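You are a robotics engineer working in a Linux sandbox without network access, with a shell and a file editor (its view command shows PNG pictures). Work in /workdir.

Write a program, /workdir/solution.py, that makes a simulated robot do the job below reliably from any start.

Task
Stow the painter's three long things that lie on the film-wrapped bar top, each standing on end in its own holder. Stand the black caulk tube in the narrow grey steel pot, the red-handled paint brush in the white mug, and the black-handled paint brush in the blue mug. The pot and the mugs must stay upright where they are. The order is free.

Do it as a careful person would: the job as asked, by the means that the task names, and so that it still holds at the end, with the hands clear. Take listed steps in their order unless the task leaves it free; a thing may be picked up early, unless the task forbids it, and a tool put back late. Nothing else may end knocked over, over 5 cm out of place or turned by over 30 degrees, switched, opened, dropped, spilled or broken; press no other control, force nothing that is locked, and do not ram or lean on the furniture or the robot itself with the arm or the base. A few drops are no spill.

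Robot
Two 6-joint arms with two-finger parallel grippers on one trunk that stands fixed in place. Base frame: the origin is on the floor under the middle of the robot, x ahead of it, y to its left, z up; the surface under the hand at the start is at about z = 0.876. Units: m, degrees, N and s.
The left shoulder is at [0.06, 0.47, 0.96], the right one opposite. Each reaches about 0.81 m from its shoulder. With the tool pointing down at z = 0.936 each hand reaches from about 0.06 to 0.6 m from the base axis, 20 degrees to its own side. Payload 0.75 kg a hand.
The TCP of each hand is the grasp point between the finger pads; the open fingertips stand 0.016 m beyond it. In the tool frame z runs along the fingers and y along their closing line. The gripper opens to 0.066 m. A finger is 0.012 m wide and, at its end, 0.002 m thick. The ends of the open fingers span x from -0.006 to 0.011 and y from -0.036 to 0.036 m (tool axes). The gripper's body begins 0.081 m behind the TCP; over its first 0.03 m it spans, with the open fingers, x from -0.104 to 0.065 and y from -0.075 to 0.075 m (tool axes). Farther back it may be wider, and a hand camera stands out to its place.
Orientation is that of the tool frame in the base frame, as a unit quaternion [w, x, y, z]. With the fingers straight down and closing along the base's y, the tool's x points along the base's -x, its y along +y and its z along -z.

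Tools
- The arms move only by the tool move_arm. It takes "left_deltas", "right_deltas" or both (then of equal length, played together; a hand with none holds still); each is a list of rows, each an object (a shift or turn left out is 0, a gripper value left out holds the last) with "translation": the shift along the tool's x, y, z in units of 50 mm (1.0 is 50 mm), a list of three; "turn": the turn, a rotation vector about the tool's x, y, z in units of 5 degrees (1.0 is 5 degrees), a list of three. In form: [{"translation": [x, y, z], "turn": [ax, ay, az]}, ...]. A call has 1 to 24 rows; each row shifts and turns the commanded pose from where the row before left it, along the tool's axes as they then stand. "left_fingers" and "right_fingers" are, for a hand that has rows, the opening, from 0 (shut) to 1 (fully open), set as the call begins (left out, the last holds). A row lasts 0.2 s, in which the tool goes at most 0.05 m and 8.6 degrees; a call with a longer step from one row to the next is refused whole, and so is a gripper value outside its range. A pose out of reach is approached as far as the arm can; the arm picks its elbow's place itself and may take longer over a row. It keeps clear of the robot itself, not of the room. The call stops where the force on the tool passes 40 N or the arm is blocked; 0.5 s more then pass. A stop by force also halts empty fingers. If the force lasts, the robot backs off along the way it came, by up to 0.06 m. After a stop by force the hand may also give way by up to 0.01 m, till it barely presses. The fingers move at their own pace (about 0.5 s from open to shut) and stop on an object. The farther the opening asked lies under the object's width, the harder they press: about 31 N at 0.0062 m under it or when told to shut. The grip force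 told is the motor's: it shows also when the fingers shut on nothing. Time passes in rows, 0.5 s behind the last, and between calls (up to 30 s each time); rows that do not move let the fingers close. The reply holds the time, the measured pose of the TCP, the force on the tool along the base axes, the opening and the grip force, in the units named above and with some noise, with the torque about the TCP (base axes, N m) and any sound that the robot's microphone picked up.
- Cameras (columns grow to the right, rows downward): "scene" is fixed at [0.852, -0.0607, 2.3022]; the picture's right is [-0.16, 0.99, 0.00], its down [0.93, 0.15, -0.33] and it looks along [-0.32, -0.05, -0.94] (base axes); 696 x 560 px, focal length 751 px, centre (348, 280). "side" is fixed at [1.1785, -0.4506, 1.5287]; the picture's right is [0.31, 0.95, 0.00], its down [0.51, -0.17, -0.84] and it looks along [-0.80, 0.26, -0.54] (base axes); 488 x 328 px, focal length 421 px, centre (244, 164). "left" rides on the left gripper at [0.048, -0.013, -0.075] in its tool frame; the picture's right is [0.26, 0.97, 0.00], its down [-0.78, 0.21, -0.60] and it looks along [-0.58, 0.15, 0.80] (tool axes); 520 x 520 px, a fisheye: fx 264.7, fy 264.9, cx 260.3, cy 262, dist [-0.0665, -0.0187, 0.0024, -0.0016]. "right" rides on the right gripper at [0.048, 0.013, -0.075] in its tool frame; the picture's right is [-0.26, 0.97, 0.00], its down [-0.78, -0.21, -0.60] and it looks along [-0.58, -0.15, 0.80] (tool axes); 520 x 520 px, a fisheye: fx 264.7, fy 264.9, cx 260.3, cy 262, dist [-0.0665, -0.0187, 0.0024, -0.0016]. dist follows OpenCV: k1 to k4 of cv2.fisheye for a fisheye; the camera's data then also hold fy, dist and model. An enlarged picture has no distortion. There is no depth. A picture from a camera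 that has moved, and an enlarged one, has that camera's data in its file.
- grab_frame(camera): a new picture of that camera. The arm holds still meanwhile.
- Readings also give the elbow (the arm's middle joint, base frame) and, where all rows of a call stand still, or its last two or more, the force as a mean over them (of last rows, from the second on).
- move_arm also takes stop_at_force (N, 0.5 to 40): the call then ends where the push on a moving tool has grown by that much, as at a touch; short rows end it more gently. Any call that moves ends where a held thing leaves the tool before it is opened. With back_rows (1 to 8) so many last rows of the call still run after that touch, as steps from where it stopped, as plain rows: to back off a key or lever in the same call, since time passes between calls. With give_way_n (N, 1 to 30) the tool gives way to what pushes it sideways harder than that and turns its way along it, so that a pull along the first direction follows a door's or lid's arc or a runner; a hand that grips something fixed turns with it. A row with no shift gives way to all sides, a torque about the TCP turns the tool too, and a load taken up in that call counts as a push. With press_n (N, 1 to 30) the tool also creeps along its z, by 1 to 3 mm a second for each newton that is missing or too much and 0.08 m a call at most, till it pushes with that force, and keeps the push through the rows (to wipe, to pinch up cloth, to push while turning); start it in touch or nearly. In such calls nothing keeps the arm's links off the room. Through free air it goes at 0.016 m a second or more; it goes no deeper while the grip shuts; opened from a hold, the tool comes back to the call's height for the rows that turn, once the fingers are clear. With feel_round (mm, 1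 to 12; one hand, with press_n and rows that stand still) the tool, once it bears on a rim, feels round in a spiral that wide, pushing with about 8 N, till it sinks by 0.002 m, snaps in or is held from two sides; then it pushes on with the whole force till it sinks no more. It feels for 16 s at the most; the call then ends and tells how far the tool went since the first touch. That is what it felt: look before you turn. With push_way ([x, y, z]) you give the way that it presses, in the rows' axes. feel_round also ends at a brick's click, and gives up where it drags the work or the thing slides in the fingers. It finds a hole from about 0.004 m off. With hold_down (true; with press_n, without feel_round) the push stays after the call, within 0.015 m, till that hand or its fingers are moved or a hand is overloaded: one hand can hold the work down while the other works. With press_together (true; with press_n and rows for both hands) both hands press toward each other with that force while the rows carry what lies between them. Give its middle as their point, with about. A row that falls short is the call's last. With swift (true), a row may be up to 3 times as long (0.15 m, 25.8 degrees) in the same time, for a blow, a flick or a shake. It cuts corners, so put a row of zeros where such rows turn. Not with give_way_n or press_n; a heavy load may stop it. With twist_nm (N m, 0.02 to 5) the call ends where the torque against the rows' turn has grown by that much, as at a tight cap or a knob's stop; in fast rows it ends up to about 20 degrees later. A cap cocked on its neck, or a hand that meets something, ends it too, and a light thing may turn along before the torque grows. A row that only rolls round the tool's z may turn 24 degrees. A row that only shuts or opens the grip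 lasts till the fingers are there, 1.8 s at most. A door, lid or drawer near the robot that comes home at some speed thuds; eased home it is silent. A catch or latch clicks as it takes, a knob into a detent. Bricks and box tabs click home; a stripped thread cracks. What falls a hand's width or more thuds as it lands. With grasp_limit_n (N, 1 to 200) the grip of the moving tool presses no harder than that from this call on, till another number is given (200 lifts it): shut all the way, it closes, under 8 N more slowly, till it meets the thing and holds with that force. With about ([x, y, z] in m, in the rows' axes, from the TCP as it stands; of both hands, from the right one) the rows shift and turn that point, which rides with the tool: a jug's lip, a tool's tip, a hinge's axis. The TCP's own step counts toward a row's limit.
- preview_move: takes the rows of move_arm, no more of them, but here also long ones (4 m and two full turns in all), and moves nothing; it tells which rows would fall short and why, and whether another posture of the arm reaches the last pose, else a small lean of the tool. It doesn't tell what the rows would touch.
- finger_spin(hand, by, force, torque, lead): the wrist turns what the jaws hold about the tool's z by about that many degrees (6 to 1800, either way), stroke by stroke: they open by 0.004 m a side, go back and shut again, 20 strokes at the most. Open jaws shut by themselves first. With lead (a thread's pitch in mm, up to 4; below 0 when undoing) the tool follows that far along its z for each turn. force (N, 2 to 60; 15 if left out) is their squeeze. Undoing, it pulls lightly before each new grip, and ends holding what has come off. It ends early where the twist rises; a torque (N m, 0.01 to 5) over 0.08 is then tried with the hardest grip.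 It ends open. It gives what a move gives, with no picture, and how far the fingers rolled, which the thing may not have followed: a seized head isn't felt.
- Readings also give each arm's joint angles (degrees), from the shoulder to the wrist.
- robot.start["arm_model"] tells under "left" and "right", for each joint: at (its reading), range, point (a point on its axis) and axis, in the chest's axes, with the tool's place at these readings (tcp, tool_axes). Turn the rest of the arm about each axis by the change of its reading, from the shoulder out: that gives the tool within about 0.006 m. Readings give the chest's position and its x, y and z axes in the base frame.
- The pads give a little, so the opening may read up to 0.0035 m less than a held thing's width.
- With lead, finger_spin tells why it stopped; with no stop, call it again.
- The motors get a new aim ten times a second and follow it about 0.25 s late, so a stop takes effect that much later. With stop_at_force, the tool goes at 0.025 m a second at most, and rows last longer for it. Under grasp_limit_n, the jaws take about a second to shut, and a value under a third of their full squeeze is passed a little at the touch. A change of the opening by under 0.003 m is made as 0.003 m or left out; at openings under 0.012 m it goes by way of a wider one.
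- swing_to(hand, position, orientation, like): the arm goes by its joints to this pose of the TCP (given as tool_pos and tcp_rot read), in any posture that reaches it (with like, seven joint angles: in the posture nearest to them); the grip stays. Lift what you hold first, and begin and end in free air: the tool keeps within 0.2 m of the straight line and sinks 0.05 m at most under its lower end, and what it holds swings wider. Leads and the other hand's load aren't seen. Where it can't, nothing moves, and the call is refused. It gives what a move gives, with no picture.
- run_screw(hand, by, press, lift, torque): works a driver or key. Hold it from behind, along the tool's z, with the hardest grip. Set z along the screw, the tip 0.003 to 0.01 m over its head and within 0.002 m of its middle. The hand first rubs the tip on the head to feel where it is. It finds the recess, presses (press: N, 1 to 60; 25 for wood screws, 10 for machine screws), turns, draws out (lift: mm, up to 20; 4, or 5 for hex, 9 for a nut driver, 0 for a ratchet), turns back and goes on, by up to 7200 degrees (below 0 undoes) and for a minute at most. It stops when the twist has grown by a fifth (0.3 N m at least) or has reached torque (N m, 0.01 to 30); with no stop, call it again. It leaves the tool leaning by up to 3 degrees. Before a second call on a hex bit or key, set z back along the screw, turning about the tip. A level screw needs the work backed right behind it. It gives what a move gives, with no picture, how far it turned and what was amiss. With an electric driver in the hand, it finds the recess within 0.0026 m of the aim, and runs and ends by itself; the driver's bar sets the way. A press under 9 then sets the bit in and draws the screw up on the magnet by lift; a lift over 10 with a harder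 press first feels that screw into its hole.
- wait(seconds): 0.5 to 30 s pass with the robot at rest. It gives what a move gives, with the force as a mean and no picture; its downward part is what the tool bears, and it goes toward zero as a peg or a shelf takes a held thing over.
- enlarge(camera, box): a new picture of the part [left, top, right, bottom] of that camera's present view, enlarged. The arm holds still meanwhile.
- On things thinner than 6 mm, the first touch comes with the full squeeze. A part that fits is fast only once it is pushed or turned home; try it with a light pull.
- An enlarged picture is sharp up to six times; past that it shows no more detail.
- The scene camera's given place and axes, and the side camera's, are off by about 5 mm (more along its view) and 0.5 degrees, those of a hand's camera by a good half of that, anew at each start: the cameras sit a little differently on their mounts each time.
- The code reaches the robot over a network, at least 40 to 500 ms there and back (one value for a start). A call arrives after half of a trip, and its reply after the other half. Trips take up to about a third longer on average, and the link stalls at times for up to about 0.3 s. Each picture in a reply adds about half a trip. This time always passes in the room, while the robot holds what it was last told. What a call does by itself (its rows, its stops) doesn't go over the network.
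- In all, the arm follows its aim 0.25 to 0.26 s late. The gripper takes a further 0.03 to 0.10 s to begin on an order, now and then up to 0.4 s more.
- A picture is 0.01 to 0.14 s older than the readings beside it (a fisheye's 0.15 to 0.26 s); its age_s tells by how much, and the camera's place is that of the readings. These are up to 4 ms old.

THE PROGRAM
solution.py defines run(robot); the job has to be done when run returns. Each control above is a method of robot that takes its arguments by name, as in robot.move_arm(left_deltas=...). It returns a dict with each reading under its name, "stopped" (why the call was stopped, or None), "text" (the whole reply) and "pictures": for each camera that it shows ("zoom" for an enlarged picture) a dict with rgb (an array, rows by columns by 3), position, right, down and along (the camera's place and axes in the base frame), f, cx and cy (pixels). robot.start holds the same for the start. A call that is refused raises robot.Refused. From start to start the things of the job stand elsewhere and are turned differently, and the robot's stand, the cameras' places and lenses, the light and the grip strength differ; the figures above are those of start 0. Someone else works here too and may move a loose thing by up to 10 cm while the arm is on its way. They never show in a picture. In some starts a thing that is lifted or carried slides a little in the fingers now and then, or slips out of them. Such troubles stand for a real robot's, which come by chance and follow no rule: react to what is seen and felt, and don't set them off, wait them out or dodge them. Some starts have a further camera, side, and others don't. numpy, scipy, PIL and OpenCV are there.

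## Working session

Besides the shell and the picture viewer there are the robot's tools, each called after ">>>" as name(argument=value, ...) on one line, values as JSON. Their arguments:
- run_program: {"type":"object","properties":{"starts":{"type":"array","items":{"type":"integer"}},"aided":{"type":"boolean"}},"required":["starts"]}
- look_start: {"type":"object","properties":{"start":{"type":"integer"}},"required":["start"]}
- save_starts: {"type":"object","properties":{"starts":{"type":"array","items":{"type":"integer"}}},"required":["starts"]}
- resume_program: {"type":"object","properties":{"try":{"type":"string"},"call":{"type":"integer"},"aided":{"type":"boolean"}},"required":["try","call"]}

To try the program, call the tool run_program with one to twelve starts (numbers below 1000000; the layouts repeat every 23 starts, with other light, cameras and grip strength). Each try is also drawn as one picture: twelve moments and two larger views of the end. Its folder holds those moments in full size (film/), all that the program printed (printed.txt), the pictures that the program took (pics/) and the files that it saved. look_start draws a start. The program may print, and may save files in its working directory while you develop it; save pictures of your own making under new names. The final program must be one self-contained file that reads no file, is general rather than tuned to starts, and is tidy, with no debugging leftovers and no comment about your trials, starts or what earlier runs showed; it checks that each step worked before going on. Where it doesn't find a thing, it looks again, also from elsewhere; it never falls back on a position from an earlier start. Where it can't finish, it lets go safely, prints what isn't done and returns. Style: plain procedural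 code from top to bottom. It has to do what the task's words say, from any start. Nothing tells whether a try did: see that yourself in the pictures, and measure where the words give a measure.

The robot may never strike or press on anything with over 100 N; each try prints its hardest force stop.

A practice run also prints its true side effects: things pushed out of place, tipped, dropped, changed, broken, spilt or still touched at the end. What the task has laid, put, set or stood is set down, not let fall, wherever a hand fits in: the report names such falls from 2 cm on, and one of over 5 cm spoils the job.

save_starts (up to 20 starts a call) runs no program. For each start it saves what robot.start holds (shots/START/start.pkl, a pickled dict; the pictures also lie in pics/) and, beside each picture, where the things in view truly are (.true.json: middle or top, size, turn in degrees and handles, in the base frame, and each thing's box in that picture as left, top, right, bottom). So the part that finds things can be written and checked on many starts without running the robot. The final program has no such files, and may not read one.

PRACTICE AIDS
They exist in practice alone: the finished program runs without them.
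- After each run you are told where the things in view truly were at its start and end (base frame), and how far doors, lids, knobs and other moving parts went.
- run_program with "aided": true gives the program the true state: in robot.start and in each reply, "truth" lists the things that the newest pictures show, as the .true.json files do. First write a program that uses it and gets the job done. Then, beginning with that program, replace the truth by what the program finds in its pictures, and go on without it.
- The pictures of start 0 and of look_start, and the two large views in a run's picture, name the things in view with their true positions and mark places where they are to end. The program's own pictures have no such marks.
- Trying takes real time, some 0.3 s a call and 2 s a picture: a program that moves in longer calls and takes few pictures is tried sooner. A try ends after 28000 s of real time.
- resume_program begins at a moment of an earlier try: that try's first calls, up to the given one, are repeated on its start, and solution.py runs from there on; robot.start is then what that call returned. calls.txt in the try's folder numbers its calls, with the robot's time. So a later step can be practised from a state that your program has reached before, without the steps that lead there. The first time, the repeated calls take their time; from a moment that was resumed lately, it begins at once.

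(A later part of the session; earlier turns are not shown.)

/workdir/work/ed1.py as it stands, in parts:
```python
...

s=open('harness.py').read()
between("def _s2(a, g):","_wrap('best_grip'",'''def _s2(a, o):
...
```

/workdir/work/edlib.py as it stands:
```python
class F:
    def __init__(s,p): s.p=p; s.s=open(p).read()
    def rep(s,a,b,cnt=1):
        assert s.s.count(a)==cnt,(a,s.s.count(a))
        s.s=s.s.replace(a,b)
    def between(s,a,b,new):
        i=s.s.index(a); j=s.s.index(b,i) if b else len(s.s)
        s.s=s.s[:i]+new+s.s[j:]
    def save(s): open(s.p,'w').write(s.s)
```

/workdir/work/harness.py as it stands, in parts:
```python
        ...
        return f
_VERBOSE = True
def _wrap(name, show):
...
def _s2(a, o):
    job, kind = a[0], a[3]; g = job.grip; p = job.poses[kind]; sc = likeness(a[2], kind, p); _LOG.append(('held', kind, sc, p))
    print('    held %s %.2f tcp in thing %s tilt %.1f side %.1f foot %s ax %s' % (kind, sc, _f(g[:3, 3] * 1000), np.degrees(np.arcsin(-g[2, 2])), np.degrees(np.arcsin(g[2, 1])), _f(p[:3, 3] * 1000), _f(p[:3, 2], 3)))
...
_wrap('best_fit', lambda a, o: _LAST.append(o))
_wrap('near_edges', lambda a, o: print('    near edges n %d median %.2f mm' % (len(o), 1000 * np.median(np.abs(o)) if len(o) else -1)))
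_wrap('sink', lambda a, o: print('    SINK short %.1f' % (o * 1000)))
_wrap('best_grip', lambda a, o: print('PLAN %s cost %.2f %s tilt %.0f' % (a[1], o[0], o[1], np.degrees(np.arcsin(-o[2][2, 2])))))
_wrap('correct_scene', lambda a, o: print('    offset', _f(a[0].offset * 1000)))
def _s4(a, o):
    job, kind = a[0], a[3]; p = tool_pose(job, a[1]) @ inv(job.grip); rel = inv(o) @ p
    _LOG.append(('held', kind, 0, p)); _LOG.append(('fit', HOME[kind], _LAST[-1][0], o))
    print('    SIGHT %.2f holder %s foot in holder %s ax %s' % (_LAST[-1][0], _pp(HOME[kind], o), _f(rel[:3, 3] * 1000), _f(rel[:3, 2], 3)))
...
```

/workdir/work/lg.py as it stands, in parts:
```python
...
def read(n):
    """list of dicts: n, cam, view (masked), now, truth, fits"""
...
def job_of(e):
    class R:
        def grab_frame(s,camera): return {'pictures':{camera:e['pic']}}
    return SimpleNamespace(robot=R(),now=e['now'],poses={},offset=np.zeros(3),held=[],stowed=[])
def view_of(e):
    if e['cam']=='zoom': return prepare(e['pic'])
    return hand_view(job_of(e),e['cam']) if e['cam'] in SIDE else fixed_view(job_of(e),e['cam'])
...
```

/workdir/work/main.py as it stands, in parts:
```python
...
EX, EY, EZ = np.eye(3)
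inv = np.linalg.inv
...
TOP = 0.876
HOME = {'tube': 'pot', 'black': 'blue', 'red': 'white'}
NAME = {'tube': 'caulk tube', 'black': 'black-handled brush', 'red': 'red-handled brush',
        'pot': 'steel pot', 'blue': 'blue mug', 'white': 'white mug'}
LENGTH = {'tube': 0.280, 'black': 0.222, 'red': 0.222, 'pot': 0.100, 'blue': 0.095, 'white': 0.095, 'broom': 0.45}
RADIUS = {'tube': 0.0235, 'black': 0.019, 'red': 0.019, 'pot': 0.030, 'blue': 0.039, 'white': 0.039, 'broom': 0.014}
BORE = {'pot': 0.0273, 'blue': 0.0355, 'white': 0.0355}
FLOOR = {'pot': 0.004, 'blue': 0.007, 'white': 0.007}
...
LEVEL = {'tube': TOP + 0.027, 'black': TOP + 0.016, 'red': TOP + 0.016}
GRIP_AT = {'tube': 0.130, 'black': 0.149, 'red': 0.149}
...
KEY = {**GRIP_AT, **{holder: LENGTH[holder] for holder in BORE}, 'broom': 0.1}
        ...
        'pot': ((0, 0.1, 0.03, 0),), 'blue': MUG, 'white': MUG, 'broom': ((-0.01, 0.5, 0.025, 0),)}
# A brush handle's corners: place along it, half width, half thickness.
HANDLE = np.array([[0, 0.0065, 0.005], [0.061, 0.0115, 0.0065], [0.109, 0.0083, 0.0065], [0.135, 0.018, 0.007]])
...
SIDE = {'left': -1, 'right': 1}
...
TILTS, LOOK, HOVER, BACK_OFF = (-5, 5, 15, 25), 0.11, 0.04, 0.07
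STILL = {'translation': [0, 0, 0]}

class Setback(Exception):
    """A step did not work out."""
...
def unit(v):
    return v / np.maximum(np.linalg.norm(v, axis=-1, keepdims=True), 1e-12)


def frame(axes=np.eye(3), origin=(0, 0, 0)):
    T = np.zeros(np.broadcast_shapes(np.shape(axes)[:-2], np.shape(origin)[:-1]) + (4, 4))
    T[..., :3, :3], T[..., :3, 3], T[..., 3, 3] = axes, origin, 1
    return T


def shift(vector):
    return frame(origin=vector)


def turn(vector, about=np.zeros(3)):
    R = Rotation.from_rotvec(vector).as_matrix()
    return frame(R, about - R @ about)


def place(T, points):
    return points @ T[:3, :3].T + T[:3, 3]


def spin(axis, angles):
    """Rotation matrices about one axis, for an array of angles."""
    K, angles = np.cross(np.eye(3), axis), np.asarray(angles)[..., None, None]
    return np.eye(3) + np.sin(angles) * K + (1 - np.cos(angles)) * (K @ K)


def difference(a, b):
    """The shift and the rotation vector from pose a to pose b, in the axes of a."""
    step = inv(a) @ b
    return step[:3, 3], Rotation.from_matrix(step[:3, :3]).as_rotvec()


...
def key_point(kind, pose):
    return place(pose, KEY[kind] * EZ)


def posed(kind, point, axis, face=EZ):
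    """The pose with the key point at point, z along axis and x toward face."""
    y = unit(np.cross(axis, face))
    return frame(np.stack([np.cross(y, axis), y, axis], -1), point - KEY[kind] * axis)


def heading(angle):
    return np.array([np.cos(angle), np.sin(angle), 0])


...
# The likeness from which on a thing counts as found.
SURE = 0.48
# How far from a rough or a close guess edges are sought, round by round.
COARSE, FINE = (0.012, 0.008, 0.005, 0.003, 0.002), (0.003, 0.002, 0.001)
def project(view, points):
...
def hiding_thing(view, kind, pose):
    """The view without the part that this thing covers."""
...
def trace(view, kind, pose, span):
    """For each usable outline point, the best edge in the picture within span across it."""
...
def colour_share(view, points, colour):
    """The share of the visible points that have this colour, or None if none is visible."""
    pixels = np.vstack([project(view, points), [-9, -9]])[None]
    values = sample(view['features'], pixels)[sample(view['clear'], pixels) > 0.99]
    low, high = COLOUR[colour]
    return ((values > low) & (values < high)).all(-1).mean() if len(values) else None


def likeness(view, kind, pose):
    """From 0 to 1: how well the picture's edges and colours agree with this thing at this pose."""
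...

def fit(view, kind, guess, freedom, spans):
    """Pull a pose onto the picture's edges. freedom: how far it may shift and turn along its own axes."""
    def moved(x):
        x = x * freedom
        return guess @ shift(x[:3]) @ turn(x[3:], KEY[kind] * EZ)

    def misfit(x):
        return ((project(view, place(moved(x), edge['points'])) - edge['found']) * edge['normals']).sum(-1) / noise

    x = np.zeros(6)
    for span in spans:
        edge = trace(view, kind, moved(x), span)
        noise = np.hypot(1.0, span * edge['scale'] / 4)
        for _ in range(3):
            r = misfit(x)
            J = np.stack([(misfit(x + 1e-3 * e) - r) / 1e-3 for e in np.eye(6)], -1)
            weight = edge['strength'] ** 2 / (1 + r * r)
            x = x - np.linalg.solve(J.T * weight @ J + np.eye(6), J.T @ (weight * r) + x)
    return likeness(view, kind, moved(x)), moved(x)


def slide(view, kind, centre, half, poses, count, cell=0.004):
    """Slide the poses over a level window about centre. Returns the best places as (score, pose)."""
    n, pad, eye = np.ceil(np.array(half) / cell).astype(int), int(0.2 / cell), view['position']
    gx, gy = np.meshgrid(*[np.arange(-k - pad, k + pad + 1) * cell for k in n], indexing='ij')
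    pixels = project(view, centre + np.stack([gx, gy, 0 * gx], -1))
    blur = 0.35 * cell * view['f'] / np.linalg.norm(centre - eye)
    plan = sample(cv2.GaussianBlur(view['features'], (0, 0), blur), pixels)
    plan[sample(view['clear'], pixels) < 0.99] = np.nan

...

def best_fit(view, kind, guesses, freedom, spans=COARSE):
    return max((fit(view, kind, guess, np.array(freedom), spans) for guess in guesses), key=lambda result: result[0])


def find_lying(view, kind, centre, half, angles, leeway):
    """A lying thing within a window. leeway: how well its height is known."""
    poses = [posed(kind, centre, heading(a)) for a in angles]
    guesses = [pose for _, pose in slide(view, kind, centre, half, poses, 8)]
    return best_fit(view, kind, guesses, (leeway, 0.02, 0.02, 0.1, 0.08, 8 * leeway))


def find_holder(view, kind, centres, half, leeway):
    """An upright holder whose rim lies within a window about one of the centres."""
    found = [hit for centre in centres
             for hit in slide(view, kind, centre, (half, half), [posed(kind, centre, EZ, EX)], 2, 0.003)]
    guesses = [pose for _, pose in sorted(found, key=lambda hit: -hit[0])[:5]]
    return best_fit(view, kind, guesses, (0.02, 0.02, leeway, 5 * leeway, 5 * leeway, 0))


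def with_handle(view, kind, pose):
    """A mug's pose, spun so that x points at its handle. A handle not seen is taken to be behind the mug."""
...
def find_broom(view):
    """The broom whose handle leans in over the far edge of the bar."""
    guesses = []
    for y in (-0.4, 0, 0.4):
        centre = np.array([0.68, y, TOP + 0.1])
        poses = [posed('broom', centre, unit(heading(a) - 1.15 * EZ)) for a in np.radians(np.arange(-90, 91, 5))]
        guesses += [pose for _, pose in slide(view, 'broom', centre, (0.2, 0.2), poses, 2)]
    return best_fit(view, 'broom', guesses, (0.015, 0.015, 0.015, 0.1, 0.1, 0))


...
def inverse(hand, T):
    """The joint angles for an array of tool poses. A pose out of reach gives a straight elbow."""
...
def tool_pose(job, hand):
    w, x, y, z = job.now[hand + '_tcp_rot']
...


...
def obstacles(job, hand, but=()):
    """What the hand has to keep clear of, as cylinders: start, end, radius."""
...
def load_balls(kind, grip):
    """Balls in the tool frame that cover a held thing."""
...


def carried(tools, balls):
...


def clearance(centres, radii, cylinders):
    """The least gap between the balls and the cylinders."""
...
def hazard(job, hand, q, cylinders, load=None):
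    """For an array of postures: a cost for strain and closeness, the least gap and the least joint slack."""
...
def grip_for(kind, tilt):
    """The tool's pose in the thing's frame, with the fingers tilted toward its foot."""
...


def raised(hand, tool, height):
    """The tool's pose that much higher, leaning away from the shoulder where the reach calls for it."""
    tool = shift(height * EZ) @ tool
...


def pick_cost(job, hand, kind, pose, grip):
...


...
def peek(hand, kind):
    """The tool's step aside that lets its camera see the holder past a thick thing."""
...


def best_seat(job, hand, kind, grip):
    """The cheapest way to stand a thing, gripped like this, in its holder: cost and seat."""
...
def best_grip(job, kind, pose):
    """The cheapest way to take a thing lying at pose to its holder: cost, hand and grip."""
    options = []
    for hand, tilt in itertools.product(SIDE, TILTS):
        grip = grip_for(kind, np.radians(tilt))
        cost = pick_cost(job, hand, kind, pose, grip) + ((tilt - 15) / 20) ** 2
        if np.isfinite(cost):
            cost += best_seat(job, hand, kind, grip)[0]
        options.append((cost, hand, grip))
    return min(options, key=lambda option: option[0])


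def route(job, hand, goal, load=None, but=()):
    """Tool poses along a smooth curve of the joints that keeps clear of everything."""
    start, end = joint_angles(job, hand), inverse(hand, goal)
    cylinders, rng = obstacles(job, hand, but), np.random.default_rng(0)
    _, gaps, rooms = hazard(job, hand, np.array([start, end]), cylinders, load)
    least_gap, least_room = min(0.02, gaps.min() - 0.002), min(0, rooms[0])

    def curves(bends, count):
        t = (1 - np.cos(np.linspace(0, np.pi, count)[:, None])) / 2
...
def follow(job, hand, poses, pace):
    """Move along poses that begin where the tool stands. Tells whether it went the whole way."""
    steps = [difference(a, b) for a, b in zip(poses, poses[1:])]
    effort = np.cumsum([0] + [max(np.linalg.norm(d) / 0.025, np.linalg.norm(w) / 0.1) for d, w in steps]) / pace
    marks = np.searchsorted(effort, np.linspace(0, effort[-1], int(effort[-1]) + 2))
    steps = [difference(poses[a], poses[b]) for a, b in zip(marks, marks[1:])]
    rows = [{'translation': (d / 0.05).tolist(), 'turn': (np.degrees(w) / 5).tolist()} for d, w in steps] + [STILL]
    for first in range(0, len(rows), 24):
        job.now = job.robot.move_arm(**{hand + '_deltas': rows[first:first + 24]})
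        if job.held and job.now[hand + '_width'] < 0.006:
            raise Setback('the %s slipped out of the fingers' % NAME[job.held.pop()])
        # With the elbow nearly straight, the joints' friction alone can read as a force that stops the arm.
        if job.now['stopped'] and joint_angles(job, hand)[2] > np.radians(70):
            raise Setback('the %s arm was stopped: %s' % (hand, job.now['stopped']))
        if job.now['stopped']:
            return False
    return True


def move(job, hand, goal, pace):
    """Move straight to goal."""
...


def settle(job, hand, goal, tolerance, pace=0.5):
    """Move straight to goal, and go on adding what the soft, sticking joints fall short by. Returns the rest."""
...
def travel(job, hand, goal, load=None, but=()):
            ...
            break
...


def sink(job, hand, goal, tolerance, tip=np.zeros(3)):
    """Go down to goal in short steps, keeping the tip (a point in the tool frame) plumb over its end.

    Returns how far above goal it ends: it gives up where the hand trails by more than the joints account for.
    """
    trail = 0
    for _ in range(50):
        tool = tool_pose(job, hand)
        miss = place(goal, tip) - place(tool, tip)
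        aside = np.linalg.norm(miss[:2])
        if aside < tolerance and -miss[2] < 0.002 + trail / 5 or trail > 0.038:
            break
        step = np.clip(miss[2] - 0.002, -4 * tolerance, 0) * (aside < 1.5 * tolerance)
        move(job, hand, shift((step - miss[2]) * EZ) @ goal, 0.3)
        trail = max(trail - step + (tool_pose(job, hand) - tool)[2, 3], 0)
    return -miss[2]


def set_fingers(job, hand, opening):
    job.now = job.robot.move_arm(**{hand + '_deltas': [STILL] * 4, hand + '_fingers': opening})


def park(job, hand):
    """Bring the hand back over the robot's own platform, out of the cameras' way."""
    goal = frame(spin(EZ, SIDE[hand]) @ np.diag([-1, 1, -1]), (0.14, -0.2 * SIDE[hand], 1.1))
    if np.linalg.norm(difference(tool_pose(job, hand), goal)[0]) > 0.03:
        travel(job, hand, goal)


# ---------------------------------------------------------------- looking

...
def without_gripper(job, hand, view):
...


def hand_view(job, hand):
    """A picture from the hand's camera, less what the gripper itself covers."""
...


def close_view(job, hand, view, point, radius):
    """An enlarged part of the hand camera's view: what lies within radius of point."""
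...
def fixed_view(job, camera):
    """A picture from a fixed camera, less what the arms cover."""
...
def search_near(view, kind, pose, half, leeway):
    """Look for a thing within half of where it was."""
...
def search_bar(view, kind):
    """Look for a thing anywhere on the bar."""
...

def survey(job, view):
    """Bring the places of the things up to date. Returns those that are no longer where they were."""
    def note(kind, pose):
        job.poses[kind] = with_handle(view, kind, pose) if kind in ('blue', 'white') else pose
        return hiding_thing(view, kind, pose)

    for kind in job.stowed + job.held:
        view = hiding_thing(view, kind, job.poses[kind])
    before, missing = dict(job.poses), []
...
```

View /workdir/work/a.png

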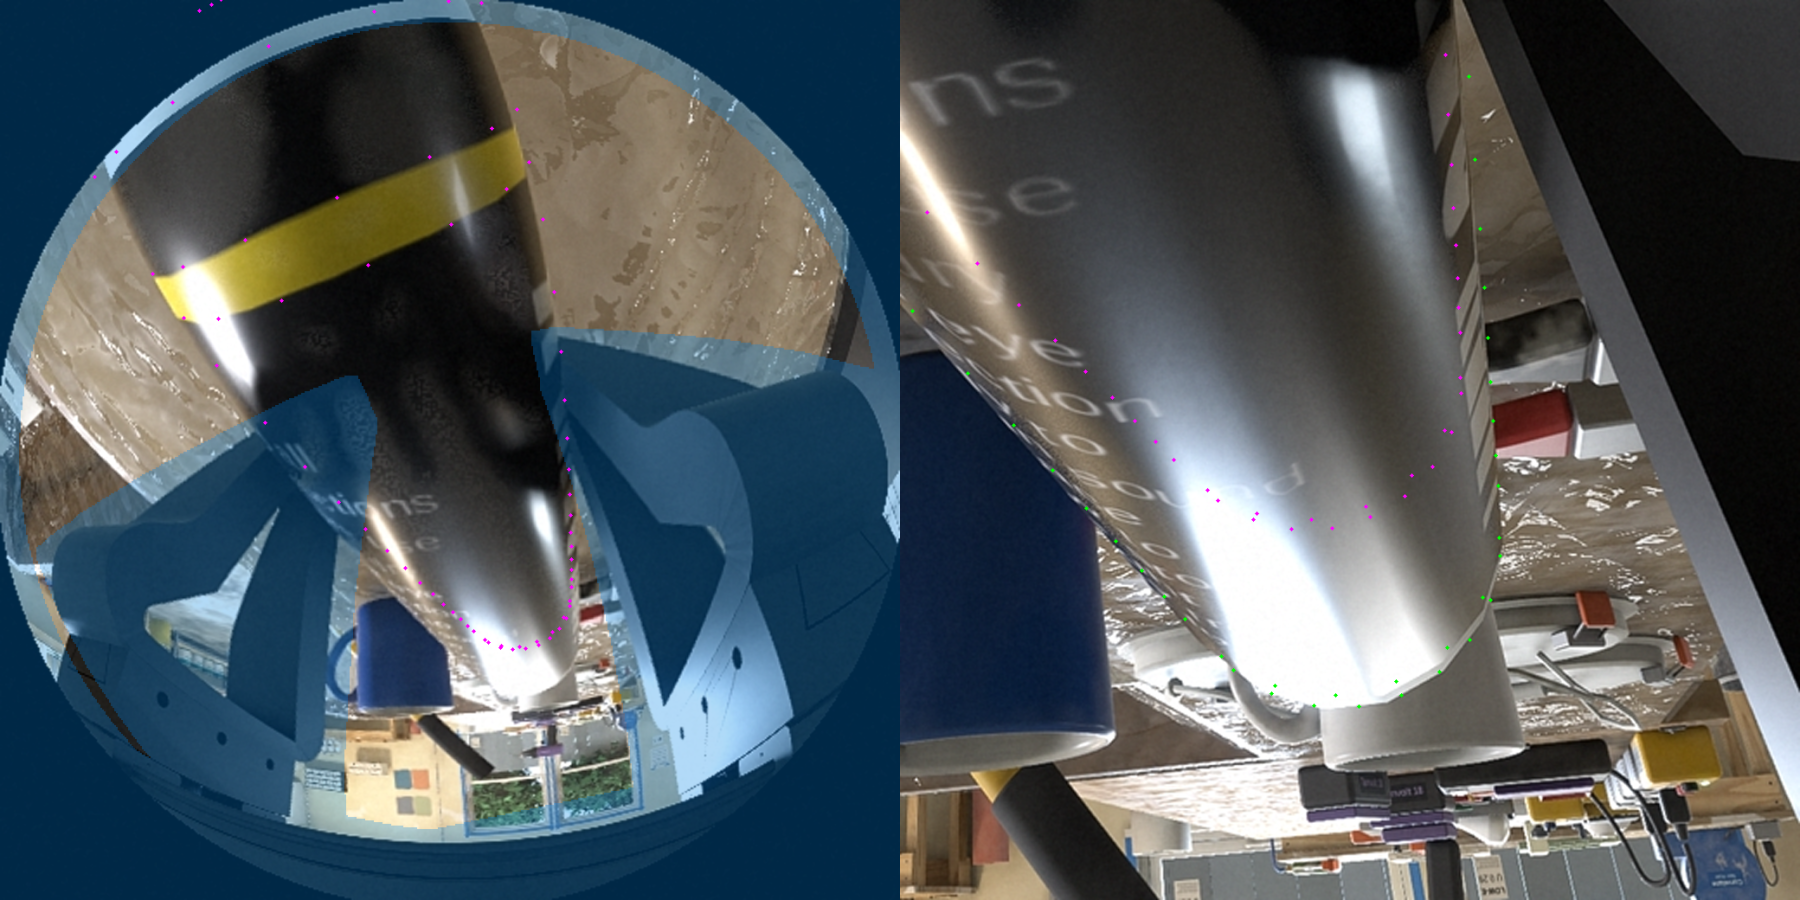

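```bash
cd /workdir/work; cat > ed4.py <<'E'
from edlib import F
f=F('main.py')
f.between("def fit(","def slide(",'''def fit(views, kind, guess, freedom, spans):
    """Pull a pose onto the pictures' edges. freedom: how far it may shift and turn along its own axes."""
    def moved(x):
        x = x * freedom
        return guess @ shift(x[:3]) @ turn(x[3:], KEY[kind] * EZ)

    def misfit(x):
        pose = moved(x)
        at = np.vstack([project(view, place(pose, edge['points'])) for view, edge in zip(views, edges)])
        return ((at - found) * normals).sum(-1) / np.hypot(1.0, span * scale / 4)

    x = np.zeros(6)
    for span in spans:
        edges = [trace(view, kind, moved(x), span) for view in views]
        found, normals, scale, strength = (np.concatenate([edge[key] for edge in edges])
                                           for key in ('found', 'normals', 'scale', 'strength'))
        for _ in range(3):
            r = misfit(x)
            J = np.stack([(misfit(x + 1e-3 * e) - r) / 1e-3 for e in np.eye(6)], -1)
            weight = strength ** 2 / (1 + r * r)
            x = x - np.linalg.solve(J.T * weight @ J + np.eye(6), J.T @ (weight * r) + x)
    return np.mean([likeness(view, kind, moved(x)) for view in views]), moved(x)


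''')
f.rep('''def best_fit(view, kind, guesses, freedom, spans=COARSE):
    return max((fit(view, kind,''','''def best_fit(views, kind, guesses, freedom, spans=COARSE):
    return max((fit(views, kind,''')
f.rep("return best_fit(view, kind, guesses, (leeway","return best_fit([view], kind, guesses, (leeway")
f.rep("return best_fit(view, kind, guesses, (0.02,","return best_fit([view], kind, guesses, (0.02,")
f.rep("return best_fit(view, 'broom'","return best_fit([view], 'broom'")
f.rep("SURE = 0.48","SURE = 0.52")
f.rep('''        if job.held and job.now[hand + '_width'] < 0.006:
            raise Setback('the %s slipped out of the fingers' % NAME[job.held.pop()])
''','''        if job.held and job.now[hand + '_width'] < 0.006:
            kind, job.held = job.held, None
            job.missing.add(kind)
            raise Setback('the %s slipped out of the fingers' % NAME[kind])
''')
f.between("def sink(","def set_fingers(",'''def creep(job, hand, goal, tolerance, tip=np.zeros(3), way=-1):
    """Go down (or up) to goal in short steps, keeping the tip, a point in the tool frame, plumb with its goal.

    Returns how far short it ends. It gives up where the hand trails by more than the joints account for.
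    """
    trail = 0
    for _ in range(50):
        tool = tool_pose(job, hand)
        miss = place(goal, tip) - place(tool, tip)
        aside, short = np.linalg.norm(miss[:2]), way * miss[2]
        if aside < tolerance and short < 0.002 + trail / 5 or trail > 0.038:
            break
        step = np.clip(short + 0.002, 0, 4 * tolerance) * (aside < 1.5 * tolerance)
        move(job, hand, shift(way * (step - short) * EZ) @ goal, 0.3)
        trail = max(trail + step - way * (tool_pose(job, hand) - tool)[2, 3], 0)
    return short


''')
f.between("def park(","# ---------------------------------------------------------------- looking",'''def let_go(job, hand):
    """Open the fingers and draw them straight back."""
    job.held = None
    set_fingers(job, hand, 1)
    settle(job, hand, tool_pose(job, hand) @ shift(-BACK_OFF * EZ), 0.008, pace=0.4)


def park(job, hand):
    """Bring an empty hand back over the robot's own platform, out of the cameras' way."""
    if tool_pose(job, hand)[2, 3] < TOP + 0.07:
        let_go(job, hand)
    elif job.now[hand + '_width'] < 0.06:
        set_fingers(job, hand, 1)
    goal = frame(spin(EZ, SIDE[hand]) @ np.diag([-1, 1, -1]), (0.14, -0.2 * SIDE[hand], 1.1))
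    if np.linalg.norm(difference(tool_pose(job, hand), goal)[0]) > 0.03:
        travel(job, hand, goal)


''')
f.between("def survey(",None,'''def survey(job, view, kinds=KINDS):
    """Bring the places of these things up to date, and note which are missing. Tells whether one has moved."""
    def note(kind, pose):
        job.poses[kind] = with_handle(view, kind, pose) if kind in ('blue', 'white') else pose
        job.missing.discard(kind)
        return hiding_thing(view, kind, pose)

    before = dict(job.poses)
    kinds = [kind for kind in KINDS if kind in kinds and kind != job.held
             and not any(kind in (thing, HOME[thing]) for thing in job.stowed)]
    for kind in set(KINDS) - set(kinds) - job.missing:
        view = hiding_thing(view, kind, job.poses[kind])
    for kind in kinds:
        if kind not in job.missing and trace(view, kind, before[kind], 0.002)['usable'].mean() > 0.65:
            score, pose = search_near(view, kind, before[kind], 0.02, 0.003)
            if score > SURE:
                view = note(kind, pose)
            else:
                job.missing.add(kind)
    for kind in kinds:
        if kind in job.missing:
            score, pose = search_bar(view, kind)
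            if score > SURE:
                view = note(kind, pose)
    if 'broom' not in job.poses:
        score, pose = find_broom(view)
        if score > SURE:
            job.poses['broom'] = pose
    return any(np.linalg.norm((before[kind] - job.poses[kind])[:3, 3]) > 0.02 for kind in before)


def find_things(job):
    """Survey the bar with both arms out of the way, and look from elsewhere for whatever is missing."""
    for hand in SIDE:
        park(job, hand)
    view = fixed_view(job, 'scene')
    for kind in list(job.stowed):
        if search_bar(view, kind)[0] > SURE + 0.08:
            job.stowed.remove(kind)
            job.missing |= {kind, HOME[kind]}
    survey(job, view)
    if job.missing and 'side' in job.robot.start['pictures']:
        survey(job, fixed_view(job, 'side'), job.missing)
    for hand, aside in itertools.product(SIDE, (0.12, 0.32)):
        if job.missing:
            outward = turn(np.radians(-50) * EY) @ frame(np.diag([1, -1, -1]))
            travel(job, hand, shift([0.4, -aside * SIDE[hand], 1.2]) @ outward)
            survey(job, hand_view(job, hand), job.missing)
            park(job, hand)


def find_again(job, view, kind):
    """A thing's pose as a hand's camera sees it, provided that it is still about where it was."""
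    score, pose = search_near(view, kind, job.poses[kind], 0.05, 0.012)
    moved = np.linalg.norm((key_point(kind, pose) - key_point(kind, job.poses[kind]))[:2])
    if score > 0.35 and moved < 0.03 + 0.005 * job.setbacks:
        return pose
    job.missing.add(kind)
    survey(job, view, [kind])
    raise Setback('the %s is not where it was' % NAME[kind])


def correct_scene(job, kind, pose):
    """The hand's camera has found a thing at pose: put the scene camera's error right by it."""
    error = (key_point(kind, pose) - key_point(kind, job.poses[kind])) * [1, 1, 0]
    if np.linalg.norm(job.offset + error) < 0.035:
        job.offset = job.offset + error
        job.poses = {other: shift(error) @ job.poses[other] for other in job.poses}


def held_pose(job, hand):
    return tool_pose(job, hand) @ inv(job.grip)


def see_held(job, hand, view):
    """Measure the grip as it is now: the thing may have slid or swung between the fingers."""
    kind, tool = job.held, tool_pose(job, hand)
    swung = [tool @ turn(swing * EY) @ inv(job.grip) for swing in np.radians(np.arange(-36, 37, 6))]
    if kind == 'tube':
        # The yellow ring fixes the upper end; only an enlarged picture shows the foot's thin edge well.
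        ring = RING * EZ + RADIUS[kind] * np.array([heading(a) for a in np.linspace(-1, 1, 15)])
        guesses = [max((pose @ shift(slid * EZ) for slid in np.arange(-0.04, 0.04, 0.002)),
                       key=lambda guess: colour_share(view, place(guess, ring), 'yellow') or 0) for pose in swung]
        _, pose = best_fit([view], kind, guesses, (0.004, 0.003, 0.004, 0.02, 0.05, 0), COARSE[2:])
        for radius, swing in ((0.08, 16), (0.04, 2)):
            views = [view, close_view(job, hand, view, pose[:3, 3], radius)]
            guesses = [pose @ turn(a * EY, RING * EZ) for a in np.radians(np.arange(-swing, swing + 1))]
            _, pose = best_fit(views, kind, guesses, (0.003, 0.003, 0.003, 0.02, 0.02, 0), FINE)
    else:
        guesses = [pose @ shift(slid * EZ) for pose in swung for slid in np.arange(-0.03, 0.035, 0.01)]
        _, pose = best_fit([view], kind, guesses, (0.004, 0.003, 0.008, 0.03, 0.08, 0.05))
    job.poses[kind], job.grip = pose, inv(pose) @ tool


def unmoved(job, hand, view, tolerance):
    """Whether the held thing's edges next to the camera are still where the known grip puts them."""
    edge = trace(view, job.held, held_pose(job, hand), 0.004)
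    near = (edge['points'][:, 2] > GRIP_AT[job.held] - 0.02) & (edge['strength'] > 0.5)
    return near.sum() > 4 and np.median(np.abs(edge['offset'] / edge['scale'])[near]) < tolerance


def see_holder(job, hand, view, pose, freedom):
    """The held thing's holder in an enlarged picture: its likeness and its pose."""
    holder = HOME[job.held]
    close = close_view(job, hand, view, key_point(holder, pose) - 0.015 * EZ, RADIUS[holder] + 0.025)
    close = hiding_thing(close, job.held, held_pose(job, hand))
    return best_fit([close], holder, [pose], freedom, (0.008, 0.005) + FINE)


def see_standing(job, hand, kind, pose):
    """Whether a thing stands in its holder, which the hand's camera saw at pose. Notes how it leans."""
    holder, view = HOME[kind], hand_view(job, hand)
    _, pose = best_fit([hiding_thing(view, kind, job.poses[kind])], holder, [pose], (0.006, 0.006, 0.002, 0.01, 0.01, 0))
    face, guesses = job.poses[kind][:3, 0] @ pose[:3, :3], []
    reach, leans = (0.003, [2]) if kind == 'tube' else (BORE[holder] - 0.008, [8, 16, 24, 32])
    for a, lean in itertools.product(np.radians(np.arange(0, 360, 20)), np.radians(leans)):
        axis = np.cos(lean) * EZ + np.sin(lean) * heading(a)
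        foot = FLOOR[holder] * EZ + (reach - (LENGTH[holder] - FLOOR[holder]) * np.tan(lean)) * heading(a)
        guesses.append(pose @ posed(kind, foot + KEY[kind] * axis, axis, face))
    score, thing = best_fit([hiding_thing(view, holder, pose)], kind, guesses, (0.005, 0.005, 0.005, 0.05, 0.05, 0.3))
    seat = inv(pose) @ thing
    job.poses[kind] = shift(job.poses[holder][:3, 3]) @ seat
    return score > 0.25 and seat[2, 3] < 0.03 and np.linalg.norm(seat[:2, 3]) < BORE[holder] + 0.01


# ---------------------------------------------------------------- the steps

def pick(job, hand, kind, grip):
    """Take a lying thing and lift it."""
    travel(job, hand, raised(hand, job.poses[kind] @ grip, LOOK))
    if survey(job, fixed_view(job, 'scene')):
        raise Setback('something on the bar was moved')
    pose = find_again(job, hand_view(job, hand), kind)
    for height in (0.06, 0.03, 0):
        pose = posed(kind, key_point(kind, pose), unit(pose[:3, 2] * [1, 1, 0]))
        if height:
            settle(job, hand, raised(hand, pose @ grip, height), 0.003)
            score, pose = search_near(hand_view(job, hand), kind, pose, 0.015, 0.012)
            if score < 0.25:
                raise Setback('the %s is not where it was' % NAME[kind])
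    correct_scene(job, kind, pose)
    if creep(job, hand, pose @ grip, 0.002) > 0.008:
        raise Setback('the fingers do not get down round the %s' % NAME[kind])
    set_fingers(job, hand, 0)
    if abs(job.now[hand + '_width'] - 2 * RADIUS[kind] + 0.002) > 0.007:
        raise Setback('the fingers missed the %s' % NAME[kind])
    job.held, job.grip = kind, grip
    tool, load = tool_pose(job, hand), load_balls(kind, grip)
    lifts = np.array([raised(hand, shift(aside * heading(a)) @ tool, 0.06)
                      for aside in (0, 0.015) for a in np.radians(np.arange(0, 360, 45))])
    costs = hazard(job, hand, inverse(hand, lifts), obstacles(job, hand, [kind]), load)[0]
    settle(job, hand, lifts[costs.argmin()], 0.006, pace=0.4)
    see_held(job, hand, hand_view(job, hand))


def carry(job, hand):
    """Bring the held thing upright over its holder. Returns the seat, and the holder's pose as the hand sees it."""
    kind, holder, grip = job.held, HOME[job.held], job.grip
    job.poses[kind] = held_pose(job, hand)
    survey(job, fixed_view(job, 'scene'))
    cost, seat = best_seat(job, hand, kind, grip)
    if not np.isfinite(cost):
        raise Setback('the %s hand does not reach the %s' % (hand, NAME[holder]))
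    over = shift(job.poses[holder][:3, 3] + (LENGTH[holder] + HOVER) * EZ) @ seat @ grip @ peek(hand, kind)
    travel(job, hand, over, load_balls(kind, grip), [kind])
    view = hand_view(job, hand)
    see_held(job, hand, view)
    slid, swung = map(np.linalg.norm, difference(grip, job.grip))
    if slid > 0.012 or swung > np.radians(6):
        raise Setback('the %s moved in the fingers' % NAME[kind])
    if survey(job, fixed_view(job, 'scene')):
        raise Setback('something on the bar was moved')
    pose = find_again(job, hiding_thing(view, kind, job.poses[kind]), holder)
    return seat, see_holder(job, hand, view, pose, (0.004, 0.004, 0.006, 0.03, 0.03, 0))[1]


def insert(job, hand, seat, pose):
    """Lower the held thing into its holder till it stands on the bottom, or take it out again.

    Returns the holder's pose as last seen.
    """
    def goal_for(gap):
        height = place(inv(pose) @ tool_pose(job, hand), tip)[2] - FLOOR[holder]
        return shift((depth + gap - height) * EZ) @ pose @ shift(height * EZ) @ seat @ job.grip

    kind, holder, tip = job.held, HOME[job.held], inv(job.grip)[:3, 3]
    depth = LENGTH[holder] - FLOOR[holder]
    for gap, tolerance in STAGES[kind]:
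        if creep(job, hand, goal_for(gap), tolerance, tip) > 0.01:
            break
        view = hand_view(job, hand)
        score, seen = see_holder(job, hand, view, pose, (0.004, 0.004, 3e-4, 0.001, 0.001, 0))
        if score > 0.3 and unmoved(job, hand, view, 0.7 * tolerance):
            pose = seen
        elif gap > 0:
            break
    else:
        if creep(job, hand, goal_for(-depth - 0.006), 0.003, tip) < 0.018:
            return pose
    creep(job, hand, goal_for(HOVER), 0.003, tip, way=1)
    raise Setback('the %s did not go into the %s' % (NAME[kind], NAME[holder]))


def release(job, hand):
    """Ease the push on a thing that has been set down, and let go of it."""
    job.poses[job.held] = held_pose(job, hand)
    move(job, hand, shift(0.012 * EZ) @ tool_pose(job, hand), 0.3)
    let_go(job, hand)


def stand(job, hand):
    """Stand the held thing in its holder, and check that it stays there."""
    kind = job.held
    seat, pose = carry(job, hand)
    try:
        pose = insert(job, hand, seat, pose)
        release(job, hand)
    except Setback:
        if job.held:
            raise
        let_go(job, hand)
    if not see_standing(job, hand, kind, pose):
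        job.missing.add(kind)
        raise Setback('the %s is not seen standing in the %s' % (NAME[kind], NAME[HOME[kind]]))
    job.missing.discard(kind)
    job.stowed.append(kind)


def lay_down(job, hand):
    """Lay the held thing on a free part of the bar, if possible where it can be taken to its holder from."""
    kind, load = job.held, load_balls(job.held, job.grip)
    options = []
    for spot in free_spots(job, hand, kind):
        cost = pick_cost(job, hand, kind, spot, job.grip)
        if np.isfinite(cost):
            options.append((cost, spot))
    options = sorted(options, key=lambda option: option[0])[:40]
    options = [(cost + min(best_grip(job, kind, spot)[0], 99), spot) for cost, spot in options]
    for _, spot in sorted(options, key=lambda option: option[0])[:4]:
        try:
            travel(job, hand, raised(hand, spot @ job.grip, 0.05), load, [kind])
            settle(job, hand, shift(0.025 * EZ) @ spot @ job.grip, 0.004)
            break
        except Setback:
            if not job.held:
                raise
    tool = tool_pose(job, hand)
    creep(job, hand, shift((TOP - tool[2, 3]) * EZ) @ tool, 0.003)
    job.missing.add(kind)
    release(job, hand)


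def run(robot):
    job = SimpleNamespace(robot=robot, now=robot.start, poses={}, missing=set(KINDS), offset=np.zeros(3),
                          held=None, grip=None, stowed=[], setbacks=0)
    picks, patience = dict.fromkeys(HOME, 0), 0
    for count in range(50):
        try:
            if job.held and patience > 0 and count < 40:
                patience -= 1
                stand(job, hand)
                job.setbacks = 0
            elif job.held:
                lay_down(job, hand)
            else:
                find_things(job)
                left = [kind for kind in HOME if kind not in job.stowed and picks[kind] < 5
                        and not job.missing & {kind, HOME[kind]}]
                if not left or count >= 40:
                    break
                kind = min(left, key=lambda kind: picks[kind] // 2)
                picks[kind], patience = picks[kind] + 1, 6
                cost, hand, grip = best_grip(job, kind, job.poses[kind])
                if not np.isfinite(cost):
                    raise Setback('neither hand can get at the %s' % NAME[kind])
                pick(job, hand, kind, grip)
        except (Setback, robot.Refused) as setback:
            job.setbacks += 1
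            print('Setback: %s.' % setback)
    for kind in HOME:
        done = 'Done' if kind in job.stowed else 'NOT done'
        print('%s: the %s in the %s.' % (done, NAME[kind], NAME[HOME[kind]]))
''')
f.rep('''            cost += best_seat(job, hand, kind, grip)[0]
''','''            cost += min(best_seat(job, hand, kind, grip)[0], 50)
''')
f.rep('''    """The cheapest way to take a thing lying at pose to its holder: cost, hand and grip."""''',
'''    """The cheapest way to take a thing lying at pose to its holder, or else to take it at all: cost, hand and grip."""''')
f.rep("def route(",'''def free_spots(job, hand, kind):
    """Lying poses for a thing that are clear of the others and within the part of the bar known to be there."""
    known = cv2.convexHull(np.array(job.ground, np.float32))
    cylinders, balls = obstacles(job, hand, [kind]), load_balls(kind, np.eye(4))
    spots = np.array([posed(kind, np.array([x, y, LEVEL[kind]]), heading(a)) for x in np.arange(0.33, 0.7, 0.04)
                      for y in np.arange(-0.48, 0.5, 0.04) for a in np.radians(np.arange(0, 360, 30))])
    spots = spots[clearance(carried(spots, balls), balls[:, 3], cylinders) > 0.015]
    return [spot for spot in spots if all(cv2.pointPolygonTest(known, end[:2].tolist(), True) > 0.01
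                                          for end in place(spot, np.outer([0, 0.21], EZ)))]


def route(''')
f.rep('''        job.missing.discard(kind)
        return hiding_thing(view, kind, pose)
''','''        job.missing.discard(kind)
        job.ground += [point[:2] for point in place(pose, np.outer([0, 0.21 * (kind in HOME)], EZ))]
        return hiding_thing(view, kind, pose)
''')
f.rep("missing=set(KINDS), offset=np.zeros(3),\n                          held=None,","missing=set(KINDS), ground=[],\n                          offset=np.zeros(3), held=None,")
f.rep("HOME = {'tube'","KINDS = ('blue', 'white', 'pot', 'tube', 'red', 'black')\nHOME = {'tube'")
f.rep("# A brush handle's corners","# The middle of the tube's yellow ring.\nRING = 0.183\n# A brush handle's corners")
f.rep("STILL = {","""# On the way in: the foot's height over the rim at each look, and how closely it keeps to the middle till then.
STAGES = {'tube': ((0.03, 0.002), (0.012, 0.0012), (-0.015, 0.0012), (-0.05, 0.002)),
          'black': ((0.02, 0.004), (-0.03, 0.004)), 'red': ((0.02, 0.004), (-0.03, 0.004))}
STILL = {""")
f.save()

f=F('harness.py')
f.rep("job, kind = a[0], a[3]; g = job.grip","job, kind = a[0], a[0].held; g = job.grip")
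f.between("_wrap('near_edges'","_wrap('best_grip'",'''def _s5(a, o):
    job = a[0]; e = trace(a[2], job.held, held_pose(job, a[1]), 0.004); near = (e['points'][:, 2] > GRIP_AT[job.held] - 0.02) & (e['strength'] > 0.5)
    print('    unmoved', o, 'n %d median %.2f mm' % (near.sum(), 1000 * np.median(np.abs(e['offset'] / e['scale'])[near])))
_wrap('unmoved', _s5)
_wrap('creep', lambda a, o: print('    CREEP short %.1f' % (o * 1000)))
''')
f.rep("job, kind = a[0], a[3]; p = tool_pose(job, a[1]) @ inv(job.grip); rel = inv(o) @ p","job, kind = a[0], a[0].held; o = o[1]; p = tool_pose(job, a[1]) @ inv(job.grip); rel = inv(o) @ p")
f.rep("_VERBOSE = True","_VERBOSE = False")
f.save()
f=F('lg.py'); f.rep("held=[],stowed=[])","held=None,stowed=[],missing=set(),ground=[],setbacks=0)"); f.save()
E
python3 ed4.py; cat > h3.py <<'E'
from lg import *
import main
for r,n in ((10,19),(10,24),(11,21),(11,26)):
    E={e['n']:e for e in read(r)}; e=E[n]; v=view_of(e); job=job_of(e); job.held='tube'; job.grip=grip_for('tube',np.radians(15))
    main.close_view=lambda job,hand,view,p,rad: without_gripper(job,hand,view_of(E[n+1]))
    main.see_held(job,'right',v); g=job.grip
    print(r,n,np.round(g[:3,3]*1000,1),'tilt %.1f side %.1f'%(np.degrees(np.arcsin(-g[2,2])),np.degrees(np.arcsin(g[2,1]))),likeness(v,'tube',job.poses['tube']),likeness(view_of(E[n+1]),'tube',job.poses['tube']))
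E
time OMP_NUM_THREADS=1 python3 h3.py; cat main.py harness.py > ../solution.py
```

```text
10 19 [ -4.7   2.3 130.6] tilt 12.2 side -0.4 0.3718507364452605 0.24939822177935492
10 24 [ -4.1   1.8 130.9] tilt 12.8 side 0.3 0.4584523943717997 0.3879757548265839
11 21 [ -7.6   2.3 129.5] tilt 12.1 side -0.1 0.3208964097962663 0.25647278789148603
11 26 [ -6.6   1.6 129.5] tilt 23.6 side -0.7 0.427527305157256 0.3685970747160858
real	0m3.761s
user	0m3.561s
sys	0m0.132s
```

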